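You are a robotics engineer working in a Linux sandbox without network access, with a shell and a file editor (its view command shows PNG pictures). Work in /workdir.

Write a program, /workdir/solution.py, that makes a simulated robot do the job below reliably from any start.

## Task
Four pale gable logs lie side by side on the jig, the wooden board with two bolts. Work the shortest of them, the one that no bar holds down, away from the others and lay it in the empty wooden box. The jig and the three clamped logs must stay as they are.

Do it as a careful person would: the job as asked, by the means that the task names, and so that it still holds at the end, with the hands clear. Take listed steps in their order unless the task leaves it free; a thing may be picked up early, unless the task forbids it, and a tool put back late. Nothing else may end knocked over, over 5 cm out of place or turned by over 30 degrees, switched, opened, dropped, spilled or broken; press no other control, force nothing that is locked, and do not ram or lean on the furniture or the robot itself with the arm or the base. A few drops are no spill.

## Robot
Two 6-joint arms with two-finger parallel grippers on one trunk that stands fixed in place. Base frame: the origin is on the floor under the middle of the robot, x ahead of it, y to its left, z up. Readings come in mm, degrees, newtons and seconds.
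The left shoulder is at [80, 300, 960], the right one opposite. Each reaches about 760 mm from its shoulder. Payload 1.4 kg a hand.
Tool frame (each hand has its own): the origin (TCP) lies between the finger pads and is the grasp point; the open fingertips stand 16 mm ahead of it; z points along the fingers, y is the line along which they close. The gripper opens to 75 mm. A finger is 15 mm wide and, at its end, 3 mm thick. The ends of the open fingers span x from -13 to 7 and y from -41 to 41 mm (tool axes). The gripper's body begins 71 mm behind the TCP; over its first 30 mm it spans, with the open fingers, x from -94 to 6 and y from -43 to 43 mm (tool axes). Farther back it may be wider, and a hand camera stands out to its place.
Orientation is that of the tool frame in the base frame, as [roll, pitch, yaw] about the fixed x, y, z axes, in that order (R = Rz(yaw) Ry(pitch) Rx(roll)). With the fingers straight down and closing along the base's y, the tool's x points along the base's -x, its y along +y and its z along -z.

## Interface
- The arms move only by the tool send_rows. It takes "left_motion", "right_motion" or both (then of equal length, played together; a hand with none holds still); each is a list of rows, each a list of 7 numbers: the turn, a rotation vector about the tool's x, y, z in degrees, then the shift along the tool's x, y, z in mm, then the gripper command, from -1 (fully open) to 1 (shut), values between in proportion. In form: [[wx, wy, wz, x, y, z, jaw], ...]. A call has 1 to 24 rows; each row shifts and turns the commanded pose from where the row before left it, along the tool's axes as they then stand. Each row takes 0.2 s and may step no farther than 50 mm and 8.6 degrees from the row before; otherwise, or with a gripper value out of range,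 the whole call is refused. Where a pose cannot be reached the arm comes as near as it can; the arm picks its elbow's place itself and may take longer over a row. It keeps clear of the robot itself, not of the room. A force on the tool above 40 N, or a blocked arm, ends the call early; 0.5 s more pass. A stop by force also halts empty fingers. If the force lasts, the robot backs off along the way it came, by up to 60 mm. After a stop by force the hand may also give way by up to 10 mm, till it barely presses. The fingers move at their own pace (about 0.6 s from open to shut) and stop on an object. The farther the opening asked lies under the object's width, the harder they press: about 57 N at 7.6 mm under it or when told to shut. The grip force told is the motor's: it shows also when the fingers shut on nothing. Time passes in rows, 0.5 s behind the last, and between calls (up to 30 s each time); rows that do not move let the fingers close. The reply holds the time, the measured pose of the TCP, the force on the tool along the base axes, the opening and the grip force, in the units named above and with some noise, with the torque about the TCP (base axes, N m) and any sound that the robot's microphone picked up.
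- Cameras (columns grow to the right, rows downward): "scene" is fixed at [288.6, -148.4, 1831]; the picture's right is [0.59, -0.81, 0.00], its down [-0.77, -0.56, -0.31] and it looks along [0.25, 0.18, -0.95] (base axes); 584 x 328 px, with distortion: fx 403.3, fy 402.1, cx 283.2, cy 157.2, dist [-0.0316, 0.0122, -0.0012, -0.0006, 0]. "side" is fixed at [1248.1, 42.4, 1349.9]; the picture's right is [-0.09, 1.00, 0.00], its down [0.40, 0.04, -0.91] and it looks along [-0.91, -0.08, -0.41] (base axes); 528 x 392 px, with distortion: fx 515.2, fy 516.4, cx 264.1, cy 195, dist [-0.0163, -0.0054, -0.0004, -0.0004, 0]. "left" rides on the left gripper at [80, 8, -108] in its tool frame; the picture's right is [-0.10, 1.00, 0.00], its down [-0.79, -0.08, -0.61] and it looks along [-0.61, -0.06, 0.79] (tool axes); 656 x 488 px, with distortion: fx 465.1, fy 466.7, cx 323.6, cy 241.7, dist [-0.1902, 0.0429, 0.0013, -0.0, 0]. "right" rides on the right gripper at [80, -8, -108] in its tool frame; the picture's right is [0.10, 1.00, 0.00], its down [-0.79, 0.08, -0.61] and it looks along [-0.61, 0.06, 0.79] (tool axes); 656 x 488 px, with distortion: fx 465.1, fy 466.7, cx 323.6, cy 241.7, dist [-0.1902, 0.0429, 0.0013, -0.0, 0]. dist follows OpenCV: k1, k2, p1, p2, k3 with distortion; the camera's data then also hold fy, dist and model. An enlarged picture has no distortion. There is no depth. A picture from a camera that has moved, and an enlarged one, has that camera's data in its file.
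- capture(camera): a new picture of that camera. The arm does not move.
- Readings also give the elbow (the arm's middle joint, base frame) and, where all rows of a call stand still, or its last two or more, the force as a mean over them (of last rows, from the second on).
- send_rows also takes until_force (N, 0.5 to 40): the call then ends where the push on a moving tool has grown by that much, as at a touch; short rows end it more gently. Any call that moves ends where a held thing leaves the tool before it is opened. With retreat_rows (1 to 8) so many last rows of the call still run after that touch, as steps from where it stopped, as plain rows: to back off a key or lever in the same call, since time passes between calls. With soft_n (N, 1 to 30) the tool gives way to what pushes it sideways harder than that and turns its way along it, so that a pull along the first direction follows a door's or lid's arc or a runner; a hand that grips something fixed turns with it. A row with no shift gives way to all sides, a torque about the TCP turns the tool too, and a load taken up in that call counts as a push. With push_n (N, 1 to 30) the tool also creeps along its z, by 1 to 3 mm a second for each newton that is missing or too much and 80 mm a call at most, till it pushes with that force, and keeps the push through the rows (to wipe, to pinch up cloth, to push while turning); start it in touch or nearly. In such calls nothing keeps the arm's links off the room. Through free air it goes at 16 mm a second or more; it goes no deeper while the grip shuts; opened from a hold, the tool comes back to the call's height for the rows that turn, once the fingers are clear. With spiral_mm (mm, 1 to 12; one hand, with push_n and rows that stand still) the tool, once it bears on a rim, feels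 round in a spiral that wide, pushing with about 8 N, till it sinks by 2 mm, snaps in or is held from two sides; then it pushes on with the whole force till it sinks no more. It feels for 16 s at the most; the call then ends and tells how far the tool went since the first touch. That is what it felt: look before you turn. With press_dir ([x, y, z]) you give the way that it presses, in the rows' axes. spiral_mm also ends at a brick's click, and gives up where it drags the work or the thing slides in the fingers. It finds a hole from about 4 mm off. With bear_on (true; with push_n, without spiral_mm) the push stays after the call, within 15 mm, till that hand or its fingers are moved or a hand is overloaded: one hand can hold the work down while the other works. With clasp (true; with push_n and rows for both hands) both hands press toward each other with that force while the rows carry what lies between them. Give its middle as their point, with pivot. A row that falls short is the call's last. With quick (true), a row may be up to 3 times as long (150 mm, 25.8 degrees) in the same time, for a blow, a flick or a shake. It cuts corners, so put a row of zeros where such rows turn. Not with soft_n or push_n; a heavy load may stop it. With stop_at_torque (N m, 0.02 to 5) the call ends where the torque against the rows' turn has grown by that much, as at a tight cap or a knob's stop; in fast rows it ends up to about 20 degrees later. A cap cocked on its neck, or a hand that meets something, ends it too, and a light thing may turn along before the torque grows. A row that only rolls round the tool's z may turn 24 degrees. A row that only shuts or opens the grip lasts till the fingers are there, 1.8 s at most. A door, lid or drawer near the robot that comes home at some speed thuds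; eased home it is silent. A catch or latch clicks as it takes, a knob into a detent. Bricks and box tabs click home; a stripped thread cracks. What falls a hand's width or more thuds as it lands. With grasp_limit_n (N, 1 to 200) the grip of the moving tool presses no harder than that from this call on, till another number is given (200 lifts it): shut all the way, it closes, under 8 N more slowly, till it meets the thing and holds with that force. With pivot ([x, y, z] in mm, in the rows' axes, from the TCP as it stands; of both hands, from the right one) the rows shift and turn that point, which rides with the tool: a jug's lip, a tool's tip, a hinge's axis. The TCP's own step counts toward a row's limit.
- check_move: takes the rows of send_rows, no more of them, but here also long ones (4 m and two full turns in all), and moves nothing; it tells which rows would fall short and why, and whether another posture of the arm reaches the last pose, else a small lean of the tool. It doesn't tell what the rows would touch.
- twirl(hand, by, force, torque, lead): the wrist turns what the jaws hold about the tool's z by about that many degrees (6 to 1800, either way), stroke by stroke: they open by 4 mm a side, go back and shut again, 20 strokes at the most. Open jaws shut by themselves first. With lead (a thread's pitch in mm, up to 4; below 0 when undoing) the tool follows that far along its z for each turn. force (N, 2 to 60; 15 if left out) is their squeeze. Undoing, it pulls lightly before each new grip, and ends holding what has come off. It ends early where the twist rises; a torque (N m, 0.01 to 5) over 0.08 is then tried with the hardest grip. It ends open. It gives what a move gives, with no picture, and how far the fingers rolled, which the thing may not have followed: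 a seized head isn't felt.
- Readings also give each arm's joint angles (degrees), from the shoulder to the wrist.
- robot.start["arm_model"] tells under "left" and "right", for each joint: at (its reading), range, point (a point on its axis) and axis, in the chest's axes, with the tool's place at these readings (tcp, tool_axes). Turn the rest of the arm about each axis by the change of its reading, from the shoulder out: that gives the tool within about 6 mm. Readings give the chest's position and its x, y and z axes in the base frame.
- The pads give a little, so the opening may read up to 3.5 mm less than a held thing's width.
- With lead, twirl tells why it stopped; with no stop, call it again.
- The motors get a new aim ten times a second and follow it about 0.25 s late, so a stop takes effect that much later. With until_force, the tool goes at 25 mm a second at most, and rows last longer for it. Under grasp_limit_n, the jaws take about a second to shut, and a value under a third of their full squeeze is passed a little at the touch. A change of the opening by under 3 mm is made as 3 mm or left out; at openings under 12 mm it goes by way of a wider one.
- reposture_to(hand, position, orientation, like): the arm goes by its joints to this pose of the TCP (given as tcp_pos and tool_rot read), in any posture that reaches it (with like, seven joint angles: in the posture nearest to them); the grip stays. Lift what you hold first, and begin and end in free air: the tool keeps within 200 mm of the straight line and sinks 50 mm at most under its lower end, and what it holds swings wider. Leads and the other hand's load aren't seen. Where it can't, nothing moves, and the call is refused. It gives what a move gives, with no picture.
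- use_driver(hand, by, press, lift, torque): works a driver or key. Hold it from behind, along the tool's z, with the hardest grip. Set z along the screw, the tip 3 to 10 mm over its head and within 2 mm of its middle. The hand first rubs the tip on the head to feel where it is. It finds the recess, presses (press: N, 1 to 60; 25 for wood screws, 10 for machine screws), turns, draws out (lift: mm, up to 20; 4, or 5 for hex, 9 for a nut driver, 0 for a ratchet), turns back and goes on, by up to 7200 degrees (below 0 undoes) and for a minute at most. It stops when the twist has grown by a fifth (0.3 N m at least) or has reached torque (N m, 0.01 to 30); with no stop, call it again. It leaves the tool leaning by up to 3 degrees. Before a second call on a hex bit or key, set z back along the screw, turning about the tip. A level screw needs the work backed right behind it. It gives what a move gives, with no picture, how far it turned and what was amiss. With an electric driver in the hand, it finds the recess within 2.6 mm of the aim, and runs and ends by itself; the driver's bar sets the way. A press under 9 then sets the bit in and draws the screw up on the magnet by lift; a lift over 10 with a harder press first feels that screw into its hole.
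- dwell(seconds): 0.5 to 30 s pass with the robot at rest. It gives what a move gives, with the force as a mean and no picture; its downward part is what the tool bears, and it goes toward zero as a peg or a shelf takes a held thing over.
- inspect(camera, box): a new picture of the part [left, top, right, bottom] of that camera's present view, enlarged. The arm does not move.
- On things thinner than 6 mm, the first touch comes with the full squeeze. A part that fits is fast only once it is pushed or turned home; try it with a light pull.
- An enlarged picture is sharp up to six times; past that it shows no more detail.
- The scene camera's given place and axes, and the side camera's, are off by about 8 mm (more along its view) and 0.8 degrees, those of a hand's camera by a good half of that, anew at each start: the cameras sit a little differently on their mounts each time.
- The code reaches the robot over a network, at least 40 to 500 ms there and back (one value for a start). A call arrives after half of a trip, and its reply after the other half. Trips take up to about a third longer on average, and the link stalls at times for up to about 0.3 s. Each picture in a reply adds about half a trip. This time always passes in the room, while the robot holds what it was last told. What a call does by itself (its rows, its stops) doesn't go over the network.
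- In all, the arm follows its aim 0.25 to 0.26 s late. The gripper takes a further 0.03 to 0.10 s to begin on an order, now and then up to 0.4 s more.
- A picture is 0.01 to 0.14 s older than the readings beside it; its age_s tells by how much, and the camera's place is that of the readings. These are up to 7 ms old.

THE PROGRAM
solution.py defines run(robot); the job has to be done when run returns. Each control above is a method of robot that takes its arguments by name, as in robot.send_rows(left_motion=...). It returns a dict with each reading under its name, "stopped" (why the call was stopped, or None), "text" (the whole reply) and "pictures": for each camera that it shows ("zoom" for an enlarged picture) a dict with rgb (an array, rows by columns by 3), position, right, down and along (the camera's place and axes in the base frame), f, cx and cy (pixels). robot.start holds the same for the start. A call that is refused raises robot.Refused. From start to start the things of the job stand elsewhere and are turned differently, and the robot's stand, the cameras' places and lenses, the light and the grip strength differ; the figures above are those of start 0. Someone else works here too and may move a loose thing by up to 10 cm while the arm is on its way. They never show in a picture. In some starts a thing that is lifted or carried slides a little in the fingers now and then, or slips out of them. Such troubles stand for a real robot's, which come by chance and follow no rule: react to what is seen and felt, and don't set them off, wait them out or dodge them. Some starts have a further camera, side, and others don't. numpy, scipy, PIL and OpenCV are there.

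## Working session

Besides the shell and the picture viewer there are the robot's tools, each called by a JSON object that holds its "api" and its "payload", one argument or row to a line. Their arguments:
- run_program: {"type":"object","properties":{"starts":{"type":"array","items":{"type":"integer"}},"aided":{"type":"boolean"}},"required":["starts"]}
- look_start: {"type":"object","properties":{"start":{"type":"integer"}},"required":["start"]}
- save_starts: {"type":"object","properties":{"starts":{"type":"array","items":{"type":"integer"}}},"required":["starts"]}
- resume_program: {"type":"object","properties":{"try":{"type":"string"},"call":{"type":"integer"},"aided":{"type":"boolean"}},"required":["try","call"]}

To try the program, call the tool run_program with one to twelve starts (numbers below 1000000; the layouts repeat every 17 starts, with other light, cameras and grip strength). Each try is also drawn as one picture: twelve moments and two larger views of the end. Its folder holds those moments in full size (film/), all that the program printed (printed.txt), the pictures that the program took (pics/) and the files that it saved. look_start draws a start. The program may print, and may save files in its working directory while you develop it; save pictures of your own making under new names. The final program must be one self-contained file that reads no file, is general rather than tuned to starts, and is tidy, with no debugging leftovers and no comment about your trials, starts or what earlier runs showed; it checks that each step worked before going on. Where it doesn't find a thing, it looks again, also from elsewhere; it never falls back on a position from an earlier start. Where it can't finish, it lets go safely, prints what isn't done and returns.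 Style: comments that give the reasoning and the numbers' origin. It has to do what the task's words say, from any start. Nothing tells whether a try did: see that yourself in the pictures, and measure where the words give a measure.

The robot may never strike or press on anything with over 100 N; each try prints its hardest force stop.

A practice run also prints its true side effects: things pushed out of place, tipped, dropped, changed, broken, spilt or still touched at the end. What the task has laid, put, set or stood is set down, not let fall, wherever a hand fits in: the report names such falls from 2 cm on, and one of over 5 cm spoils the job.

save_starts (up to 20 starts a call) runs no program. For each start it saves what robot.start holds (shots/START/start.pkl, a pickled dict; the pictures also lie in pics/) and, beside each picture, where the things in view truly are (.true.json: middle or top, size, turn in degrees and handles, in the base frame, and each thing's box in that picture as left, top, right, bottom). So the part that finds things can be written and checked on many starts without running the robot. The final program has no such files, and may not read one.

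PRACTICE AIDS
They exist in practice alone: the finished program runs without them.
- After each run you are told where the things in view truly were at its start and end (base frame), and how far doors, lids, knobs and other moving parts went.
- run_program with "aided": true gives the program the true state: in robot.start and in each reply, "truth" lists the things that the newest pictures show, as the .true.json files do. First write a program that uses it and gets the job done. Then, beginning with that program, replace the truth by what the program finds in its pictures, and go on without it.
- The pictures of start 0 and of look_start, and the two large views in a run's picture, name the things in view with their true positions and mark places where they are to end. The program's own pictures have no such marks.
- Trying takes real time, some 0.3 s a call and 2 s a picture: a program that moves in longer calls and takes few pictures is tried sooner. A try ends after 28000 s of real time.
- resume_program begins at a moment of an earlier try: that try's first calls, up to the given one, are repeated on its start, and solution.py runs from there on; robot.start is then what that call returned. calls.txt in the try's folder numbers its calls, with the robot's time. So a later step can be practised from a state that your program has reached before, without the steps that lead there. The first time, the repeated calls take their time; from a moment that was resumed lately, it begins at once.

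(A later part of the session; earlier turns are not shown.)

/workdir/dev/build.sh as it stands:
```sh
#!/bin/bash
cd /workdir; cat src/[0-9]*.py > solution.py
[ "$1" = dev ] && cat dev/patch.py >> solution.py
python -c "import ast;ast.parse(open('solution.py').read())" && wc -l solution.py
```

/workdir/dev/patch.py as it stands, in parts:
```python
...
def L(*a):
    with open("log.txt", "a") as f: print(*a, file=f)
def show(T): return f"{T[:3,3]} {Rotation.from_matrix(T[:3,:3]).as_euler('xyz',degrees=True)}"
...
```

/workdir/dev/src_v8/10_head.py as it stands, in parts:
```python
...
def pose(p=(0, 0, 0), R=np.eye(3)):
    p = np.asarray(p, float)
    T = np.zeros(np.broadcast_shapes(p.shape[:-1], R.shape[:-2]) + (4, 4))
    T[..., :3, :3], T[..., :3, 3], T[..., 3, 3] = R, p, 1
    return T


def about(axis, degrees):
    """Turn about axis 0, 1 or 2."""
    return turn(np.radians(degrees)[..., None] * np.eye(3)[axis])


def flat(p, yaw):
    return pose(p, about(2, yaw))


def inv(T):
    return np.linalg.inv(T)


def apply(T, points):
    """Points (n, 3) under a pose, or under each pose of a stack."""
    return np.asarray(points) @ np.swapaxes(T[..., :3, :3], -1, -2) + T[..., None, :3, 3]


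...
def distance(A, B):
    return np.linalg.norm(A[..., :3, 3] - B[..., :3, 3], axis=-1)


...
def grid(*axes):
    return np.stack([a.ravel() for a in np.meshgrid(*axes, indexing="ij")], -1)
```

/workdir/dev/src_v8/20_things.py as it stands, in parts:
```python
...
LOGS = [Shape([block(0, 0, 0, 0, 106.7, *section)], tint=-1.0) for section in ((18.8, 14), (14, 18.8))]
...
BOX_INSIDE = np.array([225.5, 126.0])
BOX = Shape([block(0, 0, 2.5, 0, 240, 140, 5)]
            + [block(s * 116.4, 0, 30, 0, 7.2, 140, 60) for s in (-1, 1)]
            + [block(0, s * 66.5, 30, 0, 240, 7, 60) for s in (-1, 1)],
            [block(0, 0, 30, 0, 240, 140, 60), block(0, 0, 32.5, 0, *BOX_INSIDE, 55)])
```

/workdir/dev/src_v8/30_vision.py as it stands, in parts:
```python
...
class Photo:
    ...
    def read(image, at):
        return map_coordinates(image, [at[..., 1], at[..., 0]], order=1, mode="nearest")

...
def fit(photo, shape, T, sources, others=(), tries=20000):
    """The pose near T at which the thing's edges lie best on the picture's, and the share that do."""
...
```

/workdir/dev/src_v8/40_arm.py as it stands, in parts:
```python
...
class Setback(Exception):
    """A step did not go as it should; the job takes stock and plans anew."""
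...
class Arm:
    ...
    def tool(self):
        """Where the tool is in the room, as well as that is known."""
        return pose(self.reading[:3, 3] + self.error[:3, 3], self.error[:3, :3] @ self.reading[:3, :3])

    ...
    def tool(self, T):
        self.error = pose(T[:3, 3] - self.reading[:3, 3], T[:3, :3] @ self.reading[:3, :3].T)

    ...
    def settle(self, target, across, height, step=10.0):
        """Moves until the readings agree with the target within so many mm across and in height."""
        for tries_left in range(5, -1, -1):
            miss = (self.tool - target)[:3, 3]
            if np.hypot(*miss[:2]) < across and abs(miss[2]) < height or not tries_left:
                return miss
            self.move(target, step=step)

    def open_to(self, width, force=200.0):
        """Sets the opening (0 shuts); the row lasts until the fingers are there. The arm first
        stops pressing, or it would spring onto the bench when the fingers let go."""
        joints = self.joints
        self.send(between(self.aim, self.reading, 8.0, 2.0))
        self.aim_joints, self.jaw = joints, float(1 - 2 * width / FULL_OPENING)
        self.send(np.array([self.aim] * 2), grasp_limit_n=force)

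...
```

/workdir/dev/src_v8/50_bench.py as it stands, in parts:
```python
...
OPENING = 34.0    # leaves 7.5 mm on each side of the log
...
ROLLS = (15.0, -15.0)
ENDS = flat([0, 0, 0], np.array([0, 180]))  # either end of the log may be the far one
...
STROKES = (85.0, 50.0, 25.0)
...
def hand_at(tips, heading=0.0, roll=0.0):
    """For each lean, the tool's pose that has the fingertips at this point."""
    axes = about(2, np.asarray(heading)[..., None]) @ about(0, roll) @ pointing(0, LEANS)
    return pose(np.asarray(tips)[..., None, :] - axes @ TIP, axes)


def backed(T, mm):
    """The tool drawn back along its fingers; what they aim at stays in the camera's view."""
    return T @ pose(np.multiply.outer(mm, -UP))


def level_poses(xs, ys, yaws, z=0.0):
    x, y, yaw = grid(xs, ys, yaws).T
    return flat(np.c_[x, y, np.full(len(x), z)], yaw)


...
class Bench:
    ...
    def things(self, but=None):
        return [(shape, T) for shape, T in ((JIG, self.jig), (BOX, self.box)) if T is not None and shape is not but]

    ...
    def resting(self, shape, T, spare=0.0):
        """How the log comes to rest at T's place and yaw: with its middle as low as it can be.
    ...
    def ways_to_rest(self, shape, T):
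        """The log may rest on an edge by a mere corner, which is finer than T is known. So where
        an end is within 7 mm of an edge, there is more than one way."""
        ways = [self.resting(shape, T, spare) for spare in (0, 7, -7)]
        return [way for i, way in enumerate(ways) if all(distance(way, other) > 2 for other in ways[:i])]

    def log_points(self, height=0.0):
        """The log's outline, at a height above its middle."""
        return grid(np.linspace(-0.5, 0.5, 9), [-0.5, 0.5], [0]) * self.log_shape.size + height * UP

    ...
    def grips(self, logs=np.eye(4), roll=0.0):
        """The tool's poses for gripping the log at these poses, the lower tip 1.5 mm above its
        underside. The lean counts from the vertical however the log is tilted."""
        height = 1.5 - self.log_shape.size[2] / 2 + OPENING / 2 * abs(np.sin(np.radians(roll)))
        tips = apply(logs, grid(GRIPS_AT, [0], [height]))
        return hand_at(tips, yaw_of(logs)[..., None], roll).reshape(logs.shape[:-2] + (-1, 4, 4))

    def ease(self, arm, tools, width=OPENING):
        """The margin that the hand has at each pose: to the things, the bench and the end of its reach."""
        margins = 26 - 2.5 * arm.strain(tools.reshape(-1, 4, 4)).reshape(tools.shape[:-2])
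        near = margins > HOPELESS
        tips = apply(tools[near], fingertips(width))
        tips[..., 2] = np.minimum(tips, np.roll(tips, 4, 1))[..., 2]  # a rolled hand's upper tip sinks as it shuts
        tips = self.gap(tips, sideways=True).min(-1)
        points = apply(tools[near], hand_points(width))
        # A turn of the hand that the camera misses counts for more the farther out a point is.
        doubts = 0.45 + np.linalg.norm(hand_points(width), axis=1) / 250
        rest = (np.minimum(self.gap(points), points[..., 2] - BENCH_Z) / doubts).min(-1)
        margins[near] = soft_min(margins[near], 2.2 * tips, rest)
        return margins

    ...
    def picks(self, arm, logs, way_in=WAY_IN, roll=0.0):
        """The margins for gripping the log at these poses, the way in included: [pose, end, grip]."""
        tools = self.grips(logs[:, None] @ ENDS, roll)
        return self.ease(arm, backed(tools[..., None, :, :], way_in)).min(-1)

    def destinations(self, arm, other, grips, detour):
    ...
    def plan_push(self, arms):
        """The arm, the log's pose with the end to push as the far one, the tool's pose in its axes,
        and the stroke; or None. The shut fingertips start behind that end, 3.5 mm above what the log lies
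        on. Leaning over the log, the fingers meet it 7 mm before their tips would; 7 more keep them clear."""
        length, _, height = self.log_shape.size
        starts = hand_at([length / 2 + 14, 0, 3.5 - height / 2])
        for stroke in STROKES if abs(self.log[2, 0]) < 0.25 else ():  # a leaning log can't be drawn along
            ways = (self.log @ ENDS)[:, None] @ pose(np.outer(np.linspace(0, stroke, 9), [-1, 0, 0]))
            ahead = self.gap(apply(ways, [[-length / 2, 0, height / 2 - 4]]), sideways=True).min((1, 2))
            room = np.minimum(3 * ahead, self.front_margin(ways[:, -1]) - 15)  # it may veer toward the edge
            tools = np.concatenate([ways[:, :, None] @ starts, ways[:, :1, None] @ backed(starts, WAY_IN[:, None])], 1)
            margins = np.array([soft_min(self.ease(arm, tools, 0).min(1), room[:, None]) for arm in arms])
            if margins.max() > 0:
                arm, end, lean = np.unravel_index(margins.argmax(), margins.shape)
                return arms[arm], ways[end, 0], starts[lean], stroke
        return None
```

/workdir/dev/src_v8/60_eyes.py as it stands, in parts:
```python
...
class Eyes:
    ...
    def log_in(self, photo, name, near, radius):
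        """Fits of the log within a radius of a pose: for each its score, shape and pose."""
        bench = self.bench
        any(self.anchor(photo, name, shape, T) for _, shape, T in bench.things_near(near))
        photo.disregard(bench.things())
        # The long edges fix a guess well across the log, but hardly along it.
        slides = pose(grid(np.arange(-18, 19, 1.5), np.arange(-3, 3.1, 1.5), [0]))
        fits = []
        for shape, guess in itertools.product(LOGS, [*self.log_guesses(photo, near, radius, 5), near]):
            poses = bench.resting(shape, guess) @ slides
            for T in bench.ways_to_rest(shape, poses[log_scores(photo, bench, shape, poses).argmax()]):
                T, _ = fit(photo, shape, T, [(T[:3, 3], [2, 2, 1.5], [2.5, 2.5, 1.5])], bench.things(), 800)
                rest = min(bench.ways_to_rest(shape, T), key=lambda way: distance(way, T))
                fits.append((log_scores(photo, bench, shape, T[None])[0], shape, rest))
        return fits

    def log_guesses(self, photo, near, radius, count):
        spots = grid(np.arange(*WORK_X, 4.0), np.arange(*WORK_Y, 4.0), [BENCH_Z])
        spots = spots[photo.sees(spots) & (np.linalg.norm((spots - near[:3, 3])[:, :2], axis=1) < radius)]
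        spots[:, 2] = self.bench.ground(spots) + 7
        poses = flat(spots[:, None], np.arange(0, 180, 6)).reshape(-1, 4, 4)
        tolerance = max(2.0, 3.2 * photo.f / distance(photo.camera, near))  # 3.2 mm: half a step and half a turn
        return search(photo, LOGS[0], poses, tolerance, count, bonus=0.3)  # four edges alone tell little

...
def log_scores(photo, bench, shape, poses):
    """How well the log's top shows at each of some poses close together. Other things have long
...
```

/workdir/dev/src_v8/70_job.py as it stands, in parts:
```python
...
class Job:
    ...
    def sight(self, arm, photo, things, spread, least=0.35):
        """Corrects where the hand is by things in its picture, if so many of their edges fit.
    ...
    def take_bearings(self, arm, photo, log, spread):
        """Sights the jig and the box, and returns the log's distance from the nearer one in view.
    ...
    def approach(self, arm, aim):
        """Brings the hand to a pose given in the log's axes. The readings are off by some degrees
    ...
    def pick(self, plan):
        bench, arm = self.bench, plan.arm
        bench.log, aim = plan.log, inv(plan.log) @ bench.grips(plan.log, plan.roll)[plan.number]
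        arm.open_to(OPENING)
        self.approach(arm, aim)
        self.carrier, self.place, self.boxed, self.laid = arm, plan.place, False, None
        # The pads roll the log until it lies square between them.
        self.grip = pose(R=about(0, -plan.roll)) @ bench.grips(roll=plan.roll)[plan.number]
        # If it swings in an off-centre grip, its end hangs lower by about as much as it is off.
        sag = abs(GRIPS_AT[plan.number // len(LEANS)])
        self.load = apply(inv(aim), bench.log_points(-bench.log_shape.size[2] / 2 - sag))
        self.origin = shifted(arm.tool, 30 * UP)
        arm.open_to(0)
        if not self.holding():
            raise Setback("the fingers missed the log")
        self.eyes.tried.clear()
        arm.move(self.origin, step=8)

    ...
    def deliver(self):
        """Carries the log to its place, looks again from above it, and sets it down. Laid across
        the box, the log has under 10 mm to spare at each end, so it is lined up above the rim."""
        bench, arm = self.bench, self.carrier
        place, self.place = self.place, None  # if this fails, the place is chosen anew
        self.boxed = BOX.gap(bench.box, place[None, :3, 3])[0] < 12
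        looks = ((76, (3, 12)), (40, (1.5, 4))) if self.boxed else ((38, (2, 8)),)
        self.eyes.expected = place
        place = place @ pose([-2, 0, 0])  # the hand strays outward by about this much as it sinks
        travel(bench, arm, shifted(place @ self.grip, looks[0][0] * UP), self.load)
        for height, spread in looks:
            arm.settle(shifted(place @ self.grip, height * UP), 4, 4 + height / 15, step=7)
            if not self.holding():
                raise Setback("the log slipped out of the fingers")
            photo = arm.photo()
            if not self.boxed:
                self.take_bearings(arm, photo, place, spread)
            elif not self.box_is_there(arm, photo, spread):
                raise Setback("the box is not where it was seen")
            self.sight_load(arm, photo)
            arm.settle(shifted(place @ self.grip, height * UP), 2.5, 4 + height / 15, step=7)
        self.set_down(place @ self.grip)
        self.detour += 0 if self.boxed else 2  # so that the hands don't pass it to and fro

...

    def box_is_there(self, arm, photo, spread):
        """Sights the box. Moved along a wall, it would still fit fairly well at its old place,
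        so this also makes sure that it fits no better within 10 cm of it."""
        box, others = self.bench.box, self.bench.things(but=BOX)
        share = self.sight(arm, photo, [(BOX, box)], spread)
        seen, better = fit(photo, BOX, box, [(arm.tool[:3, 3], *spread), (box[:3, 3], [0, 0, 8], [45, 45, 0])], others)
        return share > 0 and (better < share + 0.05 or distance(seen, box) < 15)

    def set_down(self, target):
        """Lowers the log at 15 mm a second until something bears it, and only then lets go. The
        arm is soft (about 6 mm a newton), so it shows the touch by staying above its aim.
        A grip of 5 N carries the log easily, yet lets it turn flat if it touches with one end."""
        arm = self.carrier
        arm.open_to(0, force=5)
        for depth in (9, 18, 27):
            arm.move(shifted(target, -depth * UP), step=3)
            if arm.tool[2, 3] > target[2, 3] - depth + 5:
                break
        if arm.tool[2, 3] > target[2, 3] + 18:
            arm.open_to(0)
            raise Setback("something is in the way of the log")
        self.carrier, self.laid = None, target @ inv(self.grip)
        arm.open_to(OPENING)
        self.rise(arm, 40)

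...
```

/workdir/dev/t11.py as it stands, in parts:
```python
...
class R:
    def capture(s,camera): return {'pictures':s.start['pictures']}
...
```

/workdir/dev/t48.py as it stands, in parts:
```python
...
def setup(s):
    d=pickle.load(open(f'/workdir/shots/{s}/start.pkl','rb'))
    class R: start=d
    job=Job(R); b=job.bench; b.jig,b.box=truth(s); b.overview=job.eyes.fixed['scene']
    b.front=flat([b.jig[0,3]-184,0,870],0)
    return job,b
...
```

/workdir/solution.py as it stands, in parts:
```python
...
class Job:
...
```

View /workdir/dev/m.png

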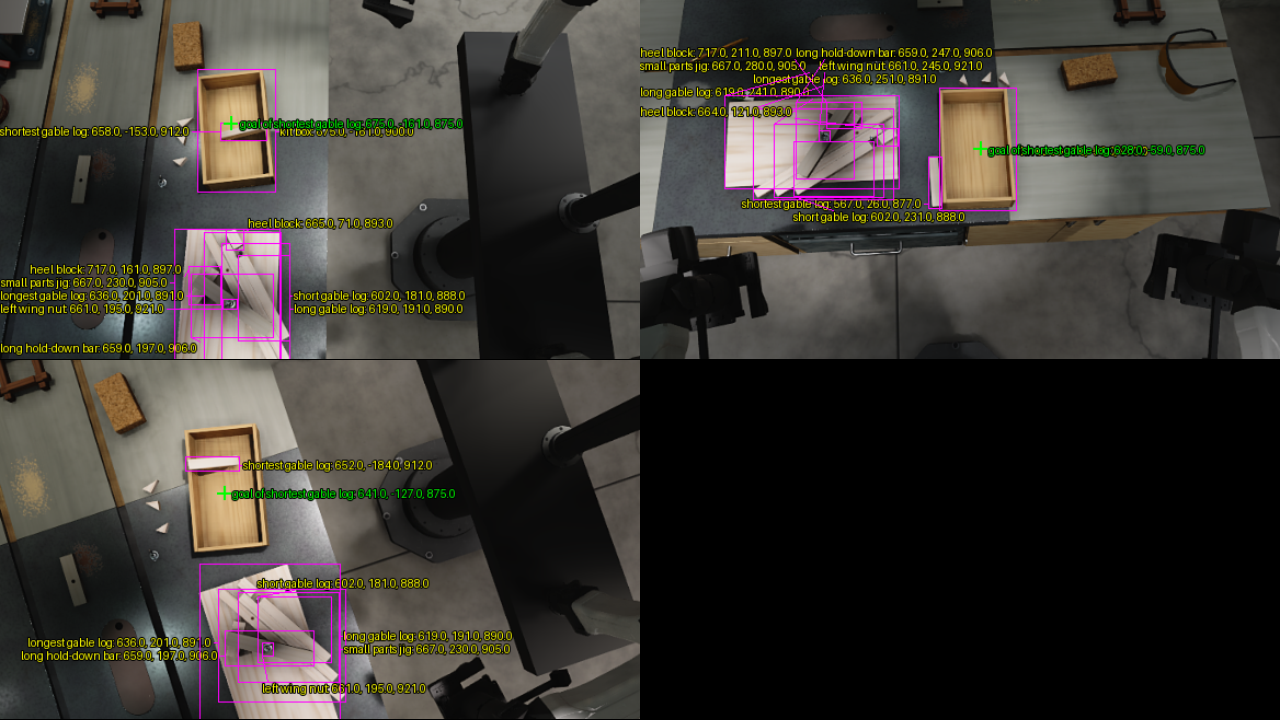

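```bash
cd /workdir && ls -d runs/*_start* | wc -l; grep -L "FAKE\|fake" runs/*/printed.txt | xargs grep -h "Setback" | sort | uniq -c | sort -rn; echo; grep -l "slipped\|left the tool\|leaves" runs/*/printed.txt; echo; awk '/FAKE BOX/{f=1} f' runs/051_start3019/log.txt | sed '/^clear_hands/q' | grep -v "move to" | cut -c1-170
```

```text
185
     42 Setback: the log is not where it was seen
     25 Setback: the log was not found
     20 Setback: no hand can get at the log
      9 Setback: the fingers missed the log
      3 Setback: the fingers did not get down to the log
      2 Setback: the left arm was stopped: stopped in row 19 (left hand): the force on the tool passed its limit at 40 N (the readings are from after the stop); the commanded pose is now the measured one
      2 Setback: the fingers did not get down beside the log
      2 <run_path>.Setback: the log is not where it was seen
      2     raise Setback("the log is not where it was seen")
      1 Setback: the right arm was stopped: stopped in row 22 (right hand): the held thing left the tool; the commanded pose is now the measured one
      1 Setback: the left arm was stopped: stopped in row 6 (left hand): the held thing left the tool; the commanded pose is now the measured one
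      1 Setback: the left arm was stopped: stopped in row 5 (left hand): the held thing left the tool; the commanded pose is now the measured one
      1 Setback: the left arm was stopped: stopped in row 1 (left hand): the force on the tool passed its limit at 40 N (the readings are from after the stop); the commanded pose is now the measured one
      1 Setback: the box is not where it was seen

runs/017_start22/printed.txt
runs/018_start22/printed.txt
runs/019_start26/printed.txt
runs/020_start34/printed.txt

TEXT FAKE BOX [ 628.3 -127.3  870. ] [   0.     0.  -103.2] -> [ 605.9 -167.8  870. ] [   0.     0.  -107.2]
deliver t=83
TRUE t=None shortest gable log [617.0, -209.0, 955.0] -127.0 2 [947.0, 963.0]
  fit#65 hBOX 0.45 d [13.9 -9.9 23.5] [-3.3  1.8  4.4]
  sight 0.45 error [-31.4   7.8 -25.7] [ 4.4 -2.4 -5.3]
  fit#66 BOX 0.54 d [ 12.7  42.  -18.3] [ 3.  -0.8 -0.1]
!! deliver the box is not where it was seen
plan_anew t=84
TRUE t=None shortest gable log [545.0, 30.0, 932.0] -96.0 7 [921.0, 943.0]
  fit#67 BOX 0.32 d [12.1 -3.2  2.4] [-0.1  0.1  3.8]
  fit#68 BOX 0.62 d [-1.8 -1.7  2.9] [-0.3  0.2 -0.1]
  fit#69 BOX 0.63 d [-1.6 -1.1  2.8] [-0.2  0.2 -0.2]
  fit#70 BOX 0.62 d [-12.8 -18.1   2.9] [-0.2  0.2 -0.2]
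  fit#71 BOX 0.63 d [-13.  -18.3   3.1] [-0.2  0.2 -0.2]
  fit#72 BOX 0.63 d [-4.2 18.2  2. ] [-0.3  0.2 -0.3]
  fit#73 BOX 0.63 d [-4.2 18.3  2.2] [-0.3  0.2 -0.3]
  dest right 8.4
deliver t=92
TRUE t=None shortest gable log [647.0, -179.0, 986.0] 174.0 6 [973.0, 999.0]
  fit#74 hBOX 0.51 d [-0.9 -0.4 12.2] [3.1 6.4 0.3]
  sight 0.51 error [-40.1  12.9 -38.3] [ 1.8 -9.1 -5.3]
  fit#75 BOX 0.79 d [21.  15.5  4.1] [ 1.2  4.8 -0.1]
!! deliver the box is not where it was seen
plan_anew t=93
TRUE t=None shortest gable log [557.0, 26.0, 946.0] -99.0 10 [930.0, 963.0]
  fit#76 BOX 0.61 d [ 0.1 -0.1  2.6] [-0.3  0.1 -0. ]
  dest right 8.2
deliver t=98
TRUE t=None shortest gable log [656.0, -185.0, 1005.0] 175.0 9 [990.0, 1021.0]
  fit#77 hBOX 0.74 d [-9.3  2.1 17.5] [1.5 6.4 0. ]
  sight 0.74 error [-40.2  12.9 -56.2] [  0.9 -15.6  -5.1]
  fit#78 BOX 0.69 d [-0. -0.  0.] [-0. -0. -0.]
  fit#79 LOG 0.51 d [-0.2 -0.6  1.2] [-0.   0.6 -0. ]
  load [ 619.1 -175.2  949.4] grip [-8.4  0.5  8.3]
TRUE t=None shortest gable log [652.0, -184.0, 976.0] 175.0 6 [964.0, 988.0]
  fit#80 hBOX 0.57 d [-3.6  3.3 10.2] [2.9 0.4 1. ]
  sight 0.57 error [-37.8  12.2 -64.2] [ -2.  -16.2  -5.3]
  fit#81 BOX 0.63 d [ 6.5 -6.6  3. ] [ 1.2 -0.1 -2.9]
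  fit#82 LOG 0.00 d [0. 0. 0.] [0. 0. 0.]
  load [ 617.6 -174.6  911.6] grip [-8.4  0.5  8.3]
set_down t=99
    r open_to 0 {'force': 5} [ 606.2 -170.9  927.3] w 19.2
    r open_to 34.0 {} [ 607.4 -169.7  861.3] w 34.0
clear_hands t=100
```

```bash
cd /workdir && awk '/fake slip 3/{f=1} f' runs/051_start3016/log.txt | awk '/^pick/{n++} n==1||n==2' | grep -v "log_in\|BOX 0\|JIG 0" | sed 's/ q \[.*w / w /' | cut -c1-170 | head -70
```

```text
pick t=82
    l open_to 34.0 {} [310.2 368.2 992.2] w 34.3
    l move to [515.7  72.9 973.7] err [ 0.4  0.5 -1.1] [0.2 0.1 0.2] w 34.3 
  sight 0.67 error [-4.7 16.1 -9.2] [3.1 2.2 1.6]
  fit#68 LOG 0.71 d [-1.   0.4  2.5] [-1.3  1.1 -0.7]
    l move to [530.6  69.8 941.6] err [ 1.2 -1.3  2.3] [-0.3 -0.5 -0.2] w 34.3 
  sight 0.69 error [-6.1 13.3 -8.5] [3.1 2.2 1.3]
  fit#70 LOG 0.72 d [-2.2 -0.1  1.5] [ 0.6  0.2 -0. ]
    l move to [537.3  65.5 921.2] err [ 0.8  0.6 -0.3] [ 0.2 -0.3 -0.1] w 34.3 
  sight 0.6 error [-6.2 13.3 -8.5] [3.  2.2 1.2]
  fit#72 LOG 0.68 d [ 0.2 -0.  -0.5] [-0.1  0.  -0.1]
    l move to [545.4  62.1 900.5] err [-0.   0.8  0.6] [ 0.2  0.1 -0.1] w 34.3 
    l move to [547.6  61.2 894.9] err [ 1.3 -0.   2.2] [ 0.  -0.3 -0.1] w 34.3 
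    l open_to 0 {} [550.2  59.3 901.3] w 0.0
!! pick the fingers missed the log
clear_hands t=85
    l move to [550.2  59.3 941.3] err [ 0.5  0.4 -0.1] [ 0.  -0.   0.1] w 0.0 
    l move to [310. 370. 990.] err [ 1.5  0.4 -0.3] [ 0.3 -0.2 -0.1] w 0.0 
    l open_to 75.0 {} [312.  370.1 989.5] w 74.8
SURVEY jig [658.5 291.4 886.4] [ 0.  -4.5  0.9] box [623.3 -47.6 870. ] [ 0.  0. -0.] log [557.3  48.5 877. ] [ 0.   0.  16.5] in jig [-105.5 -241.2   -1.1] [ 1.2  4.3 15
  dest left 9.6
PLAN (2.6, 'left', 16, -2, 19, '[516.  72. 877.] [0. 0. 0.]') roll -15.0
pick t=93
    l open_to 34.0 {} [312.1 370.  989.4] w 34.0
    l move to [519.1  64.6 973.7] err [ 1.1 -0.6 -0.5] [ 0.2  0.2 -0.1] w 34.0 
  sight 0.7 error [-4.9 16.2 -9.7] [3.2 2.1 1.6]
  fit#78 LOG 0.68 d [-0.9  0.6  2.6] [-1.1  1.4 -0.6]
    l move to [534.3  61.1 941.9] err [ 4.6 -1.5  1.3] [-0.1 -0.6  0. ] w 34.0 
  sight 0.69 error [-6.5 13.6 -9. ] [3.1 2.1 1.4]
  fit#80 LOG 0.71 d [-2.4 -0.   1.5] [0.2 0.1 0.1]
    l move to [540.6  57.  921.4] err [ 0.8 -0.8 -0.1] [-0.2 -0.1 -0.2] w 34.0 
  sight 0.65 error [-6.5 13.7 -8.5] [3.  2.2 1.3]
  fit#82 LOG 0.69 d [-0.   0.  -0.3] [-0.  -0.  -0.1]
    l move to [548.4  53.5 900.8] err [ 1.5  1.2 -2. ] [ 0.3  0.1 -0.1] w 34.0 
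    l move to [550.6  52.6 895.3] err [ 2.6 -0.5  5.4] [-0.4 -0.6  0. ] w 34.0 
    l move to [550.6  52.6 895.3] err [ 2.9 -0.6  4.6] [-0.2 -0.6  0.2] w 34.0 
    l move to [550.6  52.6 895.3] err [ 2.5 -0.1 -1.6] [-0.1 -0.3  0.2] w 34.0 
    l open_to 0 {} [555.2  51.1 901.2] w 0.0
!! pick the fingers missed the log
clear_hands t=95
    l move to [555.2  51.1 941.2] err [-0.2  1.8 -2. ] [ 0.1 -0.1  0.3] w 0.0 
    l move to [310. 370. 990.] err [-0.3 -0.3  2.4] [ 0.1 -0.3  0.1] w 0.0 
    l open_to 75.0 {} [310.2 369.2 992.4] w 75.0
TRUE t=None shortest gable log [567.0, 26.0, 877.0] 2.0 180 [870.0, 884.0]
SURVEY jig [658.5 291.4 886.4] [ 0.  -4.5  0.9] box [623.2 -47.8 870. ] [0.  0.  0.1] log [560.9  36.2 877. ] [   0.     0.  -177.6] in jig [-102.2 -253.6   -1.4] [  -0.1
clear_hands t=117
SURVEY jig [658.5 291.5 886.4] [ 0.  -4.5  0.9] box [623.2 -47.8 870. ] [0.  0.  0.1] log [560.8  36.2 877. ] [   0.     0.  -177.6] in jig [-102.3 -253.6   -1.4] [  -0.1
clear_hands t=139
SURVEY jig [658.5 291.4 886.4] [ 0.  -4.5  0.9] box [623.2 -47.7 870. ] [0.  0.  0.1] log [524.7  34.9 877. ] [   0.     0.  -178.1] in jig [-138.3 -254.3    1.5] [  -0.1
  dest left 9.6
  dest right 22.3
PLAN (5.5, 'right', 2, -36, 38, '[623.2 -47.7 882. ] [0.  0.  0.1]') roll 0.0
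```

```bash
cd /workdir && cat > dev/t51.py <<'EOF'
import glob,re,numpy as np
np.set_printoptions(precision=1,suppress=True,linewidth=200)
num=lambda s:np.array([float(x) for x in re.findall(r'-?\d+\.?\d*',s)])
rows=[];E=[]
for d in sorted(glob.glob('/workdir/runs/0[3-5]*/log.txt')):
    last=None; roll=0; lean=0
    for l in open(d):
        if l.startswith('PLAN') and "'[" in l:
            roll=float(l.split('roll')[1]) if 'roll' in l else 0; lean=int(l.split(',')[4])
        elif ' move to ' in l: v=num(l); last=(v[:3]+v[3:6],v[5])
        elif 'open_to 0 {}' in l and last is not None and last[0][2]<915:
            v=num(l); rows.append([roll,lean,last[1],v[3]-last[0][2],v[4]])
            if roll: print(d.split('/')[-2],np.array(rows[-1]))
        elif l.startswith('  sight') and 'start3019' not in d: v=num(l); E.append([np.linalg.norm(v[4:7]),v[3]])
R=np.array(rows)
for lean in (12,19,25,30,34,38):
    r=R[(R[:,0]==0)&(R[:,1]==lean)]
    if len(r): print(lean,len(r),'err z',r[:,2].mean().round(1),'rise',r[:,3].mean().round(1),r[:,3].std().round(1),'missed',(r[:,4]<9).sum())
E=np.array(E); print(len(E),np.percentile(E[:,0],[50,90,99,100]),np.percentile(E[:,1],[0,1,50,99,100]))
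EOF
python dev/t51.py; ls runs/051_start3016 | grep -c jpg; python - <<'EOF'
import cv2,numpy as np
ims=[cv2.imread(f'/workdir/runs/051_start3016/f{n:03d}.jpg') for n in (72,82)]
cv2.imwrite('/workdir/dev/m.png',np.hstack(ims))
EOF
```

```text
049_start3004 [-15.   25.    2.    8.8  18. ]
051_start3016 [-15.   30.    1.2   6.4  18. ]
051_start3016 [-15.   19.    2.2   4.2   0. ]
051_start3016 [-15.   19.   -1.6   7.5   0. ]
12 1 err z 0.6 rise -0.5 0.0 missed 0
19 2 err z -3.6 rise 0.1 0.1 missed 0
25 6 err z -0.2 rise 0.4 0.9 missed 0
30 7 err z -0.7 rise 0.5 0.8 missed 0
34 16 err z -0.1 rise 0.4 0.4 missed 0
38 63 err z 0.1 rise 0.5 0.9 missed 5
535 [3.5 4.9 6.2 6.5] [-16.  -14.9  -3.1  11.1  15.9]
258
```

View /workdir/dev/m.png

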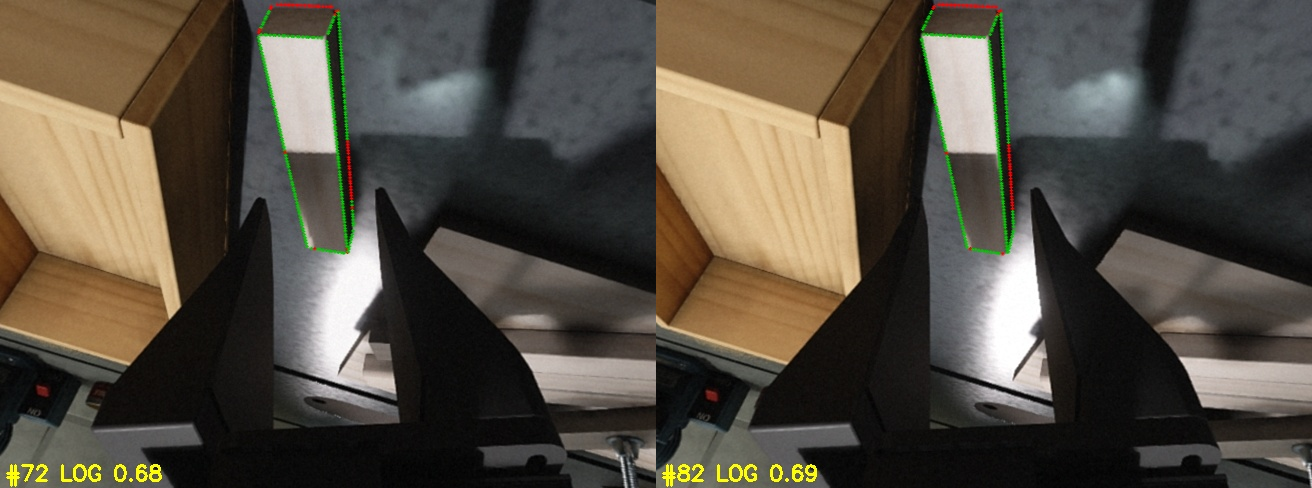

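```bash
cd /workdir && python - <<'EOF'
def sub(path, old, new):
    s=open(path).read(); assert s.count(old)==1, (path, old, s.count(old)); open(path,'w').write(s.replace(old,new))
B='src/50_bench.py'; J='src/70_job.py'; E='src/60_eyes.py'
sub(B,'''def level_poses(''','''def drawn_aside(logs, roll):
    """Where a rolled hand brings the log by swinging upright about a point just above the box's rim."""
    return logs @ pose([0, -70 * np.sin(np.radians(roll)), 0])


def level_poses(''')
sub(B,'''        tools = self.grips(logs[:, None] @ ENDS, roll)
        return self.ease(arm, backed(tools[..., None, :, :], way_in)).min(-1)
''','''        logs = logs[:, None] @ ENDS
        margins = self.ease(arm, backed(self.grips(logs, roll)[..., None, :, :], way_in)).min(-1)
        return np.minimum(margins, self.ease(arm, self.grips(drawn_aside(logs, roll)))) if roll else margins
''')
sub(B,"# a rolled hand's upper tip sinks as it shuts","# a rolled hand's upper tip must come down too")
sub(B,'''        starts = hand_at([length / 2 + 14, 0, 3.5 - height / 2])
        for stroke in STROKES if abs(self.log[2, 0]) < 0.25 else ():  # a leaning log can't be drawn along
''','''        if abs(self.log[2, 0]) > 0.25:
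            return None  # a leaning log can't be drawn along
        for roll, stroke in itertools.product([0.0, *ROLLS], STROKES):
            starts = hand_at([length / 2 + 14, 0, 3.5 - height / 2], roll=roll)
''')
sub(B,'''    def log_points(self, height=0.0):
''','''    def rest_near(self, shape, T):
        return min(self.ways_to_rest(shape, T), key=lambda way: distance(way, T))

    def leaning_logs(self):
        """Poses of a log that stands in the box with its other end on the rim, 55 mm above the floor."""
        logs = level_poses(np.arange(-100, 101, 4), np.arange(-52, 53, 4), np.arange(0, 360, 6), 41)
        logs = logs @ pose(R=about(1, -34))
        beyond = (np.abs(apply(logs, grid([-50, 50], [0], [0]))[..., :2]) - BOX_INSIDE / 2).max(-1)
        return self.box @ logs[(beyond[:, 0] < 0) & (np.abs(beyond[:, 1] - 2) < 8)]

    def log_points(self, height=0.0):
''')
sub(E,'poses = bench.resting(shape, guess) @ slides','poses = bench.rest_near(shape, guess) @ slides')
sub(E,'''                rest = min(bench.ways_to_rest(shape, T), key=lambda way: distance(way, T))
                fits.append((log_scores(photo, bench, shape, T[None])[0], shape, rest))
''','''                fits.append((log_scores(photo, bench, shape, T[None])[0], shape, bench.rest_near(shape, T)))
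''')
sub(E,'''    def log_guesses(self, photo, near, radius, count):
''','''    def log_guesses(self, photo, near, radius, count):
        """The likeliest places within a radius of a pose, for a log that lies flat or leans on the rim."""
''')
sub(E,'''        poses = flat(spots[:, None], np.arange(0, 180, 6)).reshape(-1, 4, 4)
''','''        lying, leaning = flat(spots[:, None], np.arange(0, 180, 6)).reshape(-1, 4, 4), self.bench.leaning_logs()
        poses = np.concatenate([lying, leaning[distance(leaning, near) < radius + 30]])
''')
sub(J,'''        bench.log, aim = plan.log, inv(plan.log) @ bench.grips(plan.log, plan.roll)[plan.number]
        arm.open_to(OPENING)
        self.approach(arm, aim)
        self.carrier, self.place, self.boxed, self.laid = arm, plan.place, False, None
        # The pads roll the log until it lies square between them.
        self.grip = pose(R=about(0, -plan.roll)) @ bench.grips(roll=plan.roll)[plan.number]
''','''        rolled, aim = (inv(plan.log) @ bench.grips(plan.log, roll)[plan.number] for roll in (plan.roll, 0.0))
        bench.log = plan.log
        arm.open_to(OPENING)
        self.approach(arm, rolled)
        if plan.roll:  # slanting pads would ride up over the log, so the open fingers first draw it from the wall
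            bench.log = drawn_aside(bench.log, plan.roll)
            arm.settle(bench.log @ aim, 3, 2.5, step=3)
        self.carrier, self.grip, self.place = arm, bench.grips()[plan.number], plan.place
        self.boxed, self.laid = False, None
''')
sub(J,'''            if not self.boxed:
                self.take_bearings(arm, photo, place, spread)
            elif not self.box_is_there(arm, photo, spread):
                raise Setback("the box is not where it was seen")
''','''            if self.boxed:
                self.sight_box(arm, photo, spread)
            else:
                self.take_bearings(arm, photo, place, spread)
''')
s=open(J).read()
a=s.index('    def box_is_there'); b=s.index('    def set_down')
s=s[:a]+'''    def sight_box(self, arm, photo, spread):
        """Corrects where the hand is by the box. Moved along a wall, the box would still fit fairly
        well at its old place, so this also makes sure that it fits no better within 10 cm of it."""
        box, others, error = self.bench.box, self.bench.things(but=BOX), arm.error
        share = self.sight(arm, photo, [(BOX, box)], spread)
        seen, better = fit(photo, BOX, box, [(arm.tool[:3, 3], *spread), (box[:3, 3], [0, 0, 8], [45, 45, 0])], others)
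        if not share or better > share + 0.05 and distance(seen, box) > 15:
            arm.error = error
            raise Setback("the box is not where it was seen")

'''+s[b:]
open(J,'w').write(s)
EOF
awk 'length>120{print FILENAME": "FNR}' src/*.py; python dev/t44.py 2>&1 | grep -c CRASH
cat > dev/t49.py <<'EOF'
exec(open('/workdir/dev/t48.py').read().split("def one")[0])
job,b=setup(14); t=time.process_time(); L=b.leaning_logs(); print(len(L),time.process_time()-t)
for T in L[::len(L)//8]: print(show(inv(b.box)@T),'->',show(inv(b.box)@b.rest_near(LOGS[0],T)))
EOF
python dev/t49.py
for s in 3019 3023 3016; do echo $s; awk '{print $4}' runs/051_start$s/calls.txt | uniq -c | awk '{n+=$1; printf "%s:%d ", substr($2,1,4), n}' | sed 's/send:[0-9]* dwel:[0-9]* capt:[0-9]* //g'; echo; done
```

```text
0
12400 0.03211709000000007
[-100.  -36.   41.] rpy [   0.  -34. -120.] -> [-100.   -36.    50.3] rpy [  -9.  -50. -120.]
[-80.  24.  41.] rpy [  0. -34. 168.] -> [-80.   24.   42.5] rpy [  0.  -39.5 168. ]
[-64. -28.  41.] rpy [  0. -34. -60.] -> [-64.  -28.   40.9] rpy [  0.  37. -60.]
[-32. -24.  41.] rpy [  0. -34. -60.] -> [-32.  -24.   42.1] rpy [ -4.5 -31.5 -60. ]
[ 0. 16. 41.] rpy [  0. -34.  84.] -> [ 0.  16.  40.8] rpy [  0. -30.  84.]
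[32. 24. 41.] rpy [ -0. -34.  66.] -> [32.  24.  42.6] rpy [  9.  -31.5  66. ]
[64. 28. 41.] rpy [ -0. -34.  66.] -> [64.  28.  41.3] rpy [  3. -37.  66.]
[ 80. -24.  41.] rpy [   0.  -34. -114.] -> [ 80.  -24.   42.6] rpy [   9.   -31.5 -114. ]
3019
send:2 capt:3 send:5 capt:7 insp:8 capt:9 insp:10 capt:11 insp:13 send:32 insp:35 send:60 insp:63 send:89 insp:92 send:118 insp:121 send:156 insp:159 send:183 insp:184 capt:185 insp:191 send:197 insp:198 send:222 insp:225 capt:226 insp:231 capt:232 insp:237 send:254 insp:257 capt:258 insp:263 capt:264 insp:269 send:290 insp:293 capt:294 insp:299 capt:300 insp:305 send:330 insp:333 capt:334 insp:339 capt:340 insp:345 send:348 insp:351 capt:352 insp:357 capt:358 insp:363 send:366 insp:369 capt:370 insp:375 capt:376 insp:381 send:402 insp:405 capt:406 insp:411 capt:412 insp:417 send:420 insp:423 capt:424 insp:429 capt:430 insp:435 send:438 insp:441 capt:442 insp:447 capt:448 insp:453 send:455 
3023
send:2 capt:3 send:5 capt:7 insp:8 capt:9 insp:10 capt:11 insp:13 send:34 insp:37 send:63 insp:66 send:91 insp:94 capt:95 insp:100 capt:101 insp:109 capt:110 insp:115 capt:116 insp:124 capt:125 insp:130 capt:131 insp:136 send:160 insp:163 capt:164 insp:169 capt:170 insp:175 send:199 insp:202 capt:203 insp:208 capt:209 insp:214 send:238 insp:241 capt:242 insp:247 capt:248 insp:253 send:277 insp:280 capt:281 insp:286 capt:287 insp:292 send:316 
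3016
send:2 capt:3 send:5 capt:7 insp:8 capt:9 insp:10 capt:11 insp:13 send:32 insp:35 send:59 insp:62 capt:63 insp:64 send:89 insp:92 send:123 insp:126 send:138 insp:141 send:166 insp:169 send:189 insp:192 send:215 insp:218 capt:219 insp:224 capt:225 insp:233 capt:234 insp:239 capt:240 insp:248 capt:249 insp:254 capt:255 insp:260 send:271 insp:274 capt:275 insp:280 capt:281 insp:289 capt:290 insp:295 capt:296 insp:304 capt:305 insp:310 capt:311 insp:316 send:327 insp:330 capt:331 insp:336 capt:337 insp:342 
```

```bash
cd /workdir && cat > dev/exp10.py <<'EOF'

_run2 = run
def run(robot):
    for n in ("scene", "side"):
        try:
            r = robot.capture(camera=n); robot.start["pictures"][n] = r["pictures"][n]
            if n == "scene": EXP = np.array([t["centre"] for t in r["truth"] if t["name"] == "shortest gable log" and "centre" in t][0]) + [-25, -15, 0]; EXP[2] = 882
        except Exception as e: print("no", n, e)
    _init = Job.__init__
    def init(self, r):
        _init(self, r); self.eyes.expected = flat(EXP, 0)
    Job.__init__ = init
    _run2(robot)
EOF
dev/build.sh dev && cat dev/exp10.py >> solution.py
```

```text
1439 solution.py
```

{"api": "resume_program", "payload": {
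  "try": "051_start3019",
  "call": 222,
  "aided": true
}}

```text
start 3019: the program ran to its end; ended at 531 s after 49 calls; force stops 0; side effects: none; picture: runs/052_start3019/film.png
truly, at the start (base frame, mm): shortest gable log middle [586.0, 171.0, 887.0], turned -60.0 degrees; kit box top [641.0, -127.0, 875.0], turned 77.0 degrees; short gable log middle [602.0, 181.0, 888.0], turned -60.0 degrees; long gable log middle [619.0, 191.0, 890.0], turned -60.0 degrees; longest gable log middle [636.0, 201.0, 891.0], turned -60.0 degrees; long hold-down bar middle [659.0, 197.0, 906.0], turned -33.0 degrees; small parts jig middle [667.0, 230.0, 905.0], turned -90.0 degrees; left wing nut middle [661.0, 195.0, 921.0], turned -90.0 degrees; kit box middle [641.0, -127.0, 900.0], turned 77.0 degrees; heel block middle [717.0, 161.0, 897.0], turned -120.0 degrees; heel block middle [665.0, 71.0, 893.0], turned -60.0 degrees; sanding block middle [800.0, -370.0, 885.0], turned -82.0 degrees; pine offcut middle [791.0, -190.0, 877.0], turned -133.0 degrees; pine offcut middle [800.0, -145.0, 877.0], turned -9.0 degrees; pine offcut middle [794.0, -100.0, 877.0], turned -125.0 degrees
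truly, at the end (base frame, mm): shortest gable log middle [643.0, -174.0, 882.0], turned -123.0 degrees; kit box top [641.0, -127.0, 875.0], turned 77.0 degrees; short gable log middle [602.0, 181.0, 888.0], turned -60.0 degrees; long gable log middle [619.0, 191.0, 890.0], turned -60.0 degrees; longest gable log middle [636.0, 201.0, 891.0], turned -60.0 degrees; long hold-down bar middle [659.0, 197.0, 906.0], turned -33.0 degrees; left wing nut middle [661.0, 195.0, 921.0], turned -90.0 degrees; small parts jig middle [667.0, 230.0, 905.0], turned -90.0 degrees; kit box middle [641.0, -127.0, 900.0], turned 77.0 degrees
The shortest log lies in the box.
```

{"api": "resume_program", "payload": {
  "try": "051_start3023",
  "call": 91,
  "aided": true
}}

```text
start 3023: the program ran to its end; ended at 304 s after 74 calls; force stops 0; side effects: none; picture: runs/053_start3023/film.png
truly, at the start (base frame, mm): shortest gable log middle [586.0, 171.0, 887.0], turned -60.0 degrees; kit box top [675.0, -161.0, 875.0], turned 98.0 degrees; short gable log middle [602.0, 181.0, 888.0], turned -60.0 degrees; long gable log middle [619.0, 191.0, 890.0], turned -60.0 degrees; longest gable log middle [636.0, 201.0, 891.0], turned -60.0 degrees; long hold-down bar middle [659.0, 197.0, 906.0], turned -33.0 degrees; small parts jig middle [667.0, 230.0, 905.0], turned -90.0 degrees; left wing nut middle [661.0, 195.0, 921.0], turned -90.0 degrees; kit box middle [675.0, -161.0, 900.0], turned 98.0 degrees; heel block middle [717.0, 161.0, 897.0], turned -120.0 degrees; heel block middle [665.0, 71.0, 893.0], turned -60.0 degrees; eraser middle [785.0, 390.0, 876.0], turned -102.0 degrees; sanding block middle [800.0, -370.0, 885.0], turned -82.0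 degrees; pine offcut middle [791.0, -190.0, 877.0], turned -133.0 degrees; pine offcut middle [800.0, -145.0, 877.0], turned -9.0 degrees; pine offcut middle [794.0, -100.0, 877.0], turned -125.0 degrees
truly, at the end (base frame, mm): shortest gable log middle [694.0, -206.0, 885.0], turned 7.0 degrees; kit box top [677.0, -158.0, 875.0], turned 98.0 degrees; short gable log middle [602.0, 181.0, 888.0], turned -60.0 degrees; long gable log middle [619.0, 191.0, 890.0], turned -60.0 degrees; longest gable log middle [636.0, 201.0, 891.0], turned -60.0 degrees; long hold-down bar middle [659.0, 197.0, 906.0], turned -33.0 degrees; left wing nut middle [661.0, 195.0, 921.0], turned -90.0 degrees; small parts jig middle [667.0, 230.0, 905.0], turned -90.0 degrees; kit box middle [677.0, -158.0, 900.0], turned 98.0 degrees; heel block middle [717.0, 161.0, 897.0], turned -120.0 degrees
The shortest log lies in the box.
```

{"api": "resume_program", "payload": {
  "try": "051_start3016",
  "call": 189,
  "aided": true
}}

```text
start 3016: the program crashed; ended at 369 s after 2 calls; force stops 0; side effects: none; picture: runs/054_start3016/film.png
truly, at the start (base frame, mm): shortest gable log middle [586.0, 221.0, 887.0], turned -60.0 degrees; kit box top [628.0, -59.0, 875.0], turned -1.0 degrees; short gable log middle [602.0, 231.0, 888.0], turned -60.0 degrees; long gable log middle [619.0, 241.0, 890.0], turned -60.0 degrees; longest gable log middle [636.0, 251.0, 891.0], turned -60.0 degrees; long hold-down bar middle [659.0, 247.0, 906.0], turned -33.0 degrees; left wing nut middle [661.0, 245.0, 921.0], turned -90.0 degrees; small parts jig middle [667.0, 280.0, 905.0], turned -90.0 degrees; heel block middle [665.0, 121.0, 893.0], turned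 -60.0 degrees; heel block middle [717.0, 211.0, 897.0], turned -120.0 degrees; kit box middle [628.0, -59.0, 900.0], turned -1.0 degrees; sanding block middle [800.0, -320.0, 885.0], turned -82.0 degrees; eraser middle [785.0, 440.0, 876.0], turned -102.0 degrees; pine offcut middle [791.0, -140.0, 877.0], turned -133.0 degrees; pine offcut middle [800.0, -95.0, 877.0], turned -9.0 degrees
truly, at the end (base frame, mm): 
no scene list index out of range
Traceback (most recent call last):
  File "solution.py", line 1452, in run
    _run2(robot)
    ~~~~~^^^^^^^
  File "solution.py", line 1439, in run
    def run(robot): _run(_Spy(robot))
                    ~~~~^^^^^^^^^^^^^
  File "solution.py", line 1345, in run
    job, setbacks = Job(robot), []
                    ~~~^^^^^^^
  File "solution.py", line 1450, in init
    _init(self, r); self.eyes.expected = flat(EXP, 0)
                                              ^^^
NameError: cannot access free variable 'EXP' where it is not associated with a value in enclosing scope
```

{"api": "resume_program", "payload": {
  "try": "051_start3016",
  "call": 215,
  "aided": true
}}

```text
start 3016: the program ran to its end; ended at 623 s after 101 calls; force stops 0; side effects: none; picture: runs/055_start3016/film.png
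truly, at the start (base frame, mm): shortest gable log middle [586.0, 221.0, 887.0], turned -60.0 degrees; kit box top [628.0, -59.0, 875.0], turned -1.0 degrees; short gable log middle [602.0, 231.0, 888.0], turned -60.0 degrees; long gable log middle [619.0, 241.0, 890.0], turned -60.0 degrees; longest gable log middle [636.0, 251.0, 891.0], turned -60.0 degrees; long hold-down bar middle [659.0, 247.0, 906.0], turned -33.0 degrees; left wing nut middle [661.0, 245.0, 921.0], turned -90.0 degrees; small parts jig middle [667.0, 280.0, 905.0], turned -90.0 degrees; heel block middle [665.0, 121.0, 893.0], turned -60.0 degrees; heel block middle [717.0, 211.0, 897.0], turned -120.0 degrees; kit box middle [628.0, -59.0, 900.0], turned -1.0 degrees; sanding block middle [800.0, -320.0, 885.0], turned -82.0 degrees; eraser middle [785.0, 440.0, 876.0], turned -102.0 degrees; pine offcut middle [791.0, -140.0, 877.0], turned -133.0 degrees; pine offcut middle [800.0, -95.0, 877.0], turned -9.0 degrees
truly, at the end (base frame, mm): shortest gable log middle [632.0, -60.0, 882.0], turned -1.0 degrees; kit box top [628.0, -59.0, 875.0], turned -1.0 degrees; short gable log middle [602.0, 231.0, 888.0], turned -59.0 degrees; long gable log middle [619.0, 241.0, 890.0], turned -60.0 degrees; longest gable log middle [636.0, 251.0, 891.0], turned -60.0 degrees; left wing nut middle [661.0, 245.0, 921.0], turned -90.0 degrees; long hold-down bar middle [659.0, 247.0, 906.0], turned -33.0 degrees; small parts jig middle [667.0, 280.0, 905.0], turned -90.0 degrees; heel block middle [664.0, 121.0, 893.0], turned -60.0 degrees; heel block middle [717.0, 211.0, 897.0], turned -120.0 degrees
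The shortest log lies in the box.
```

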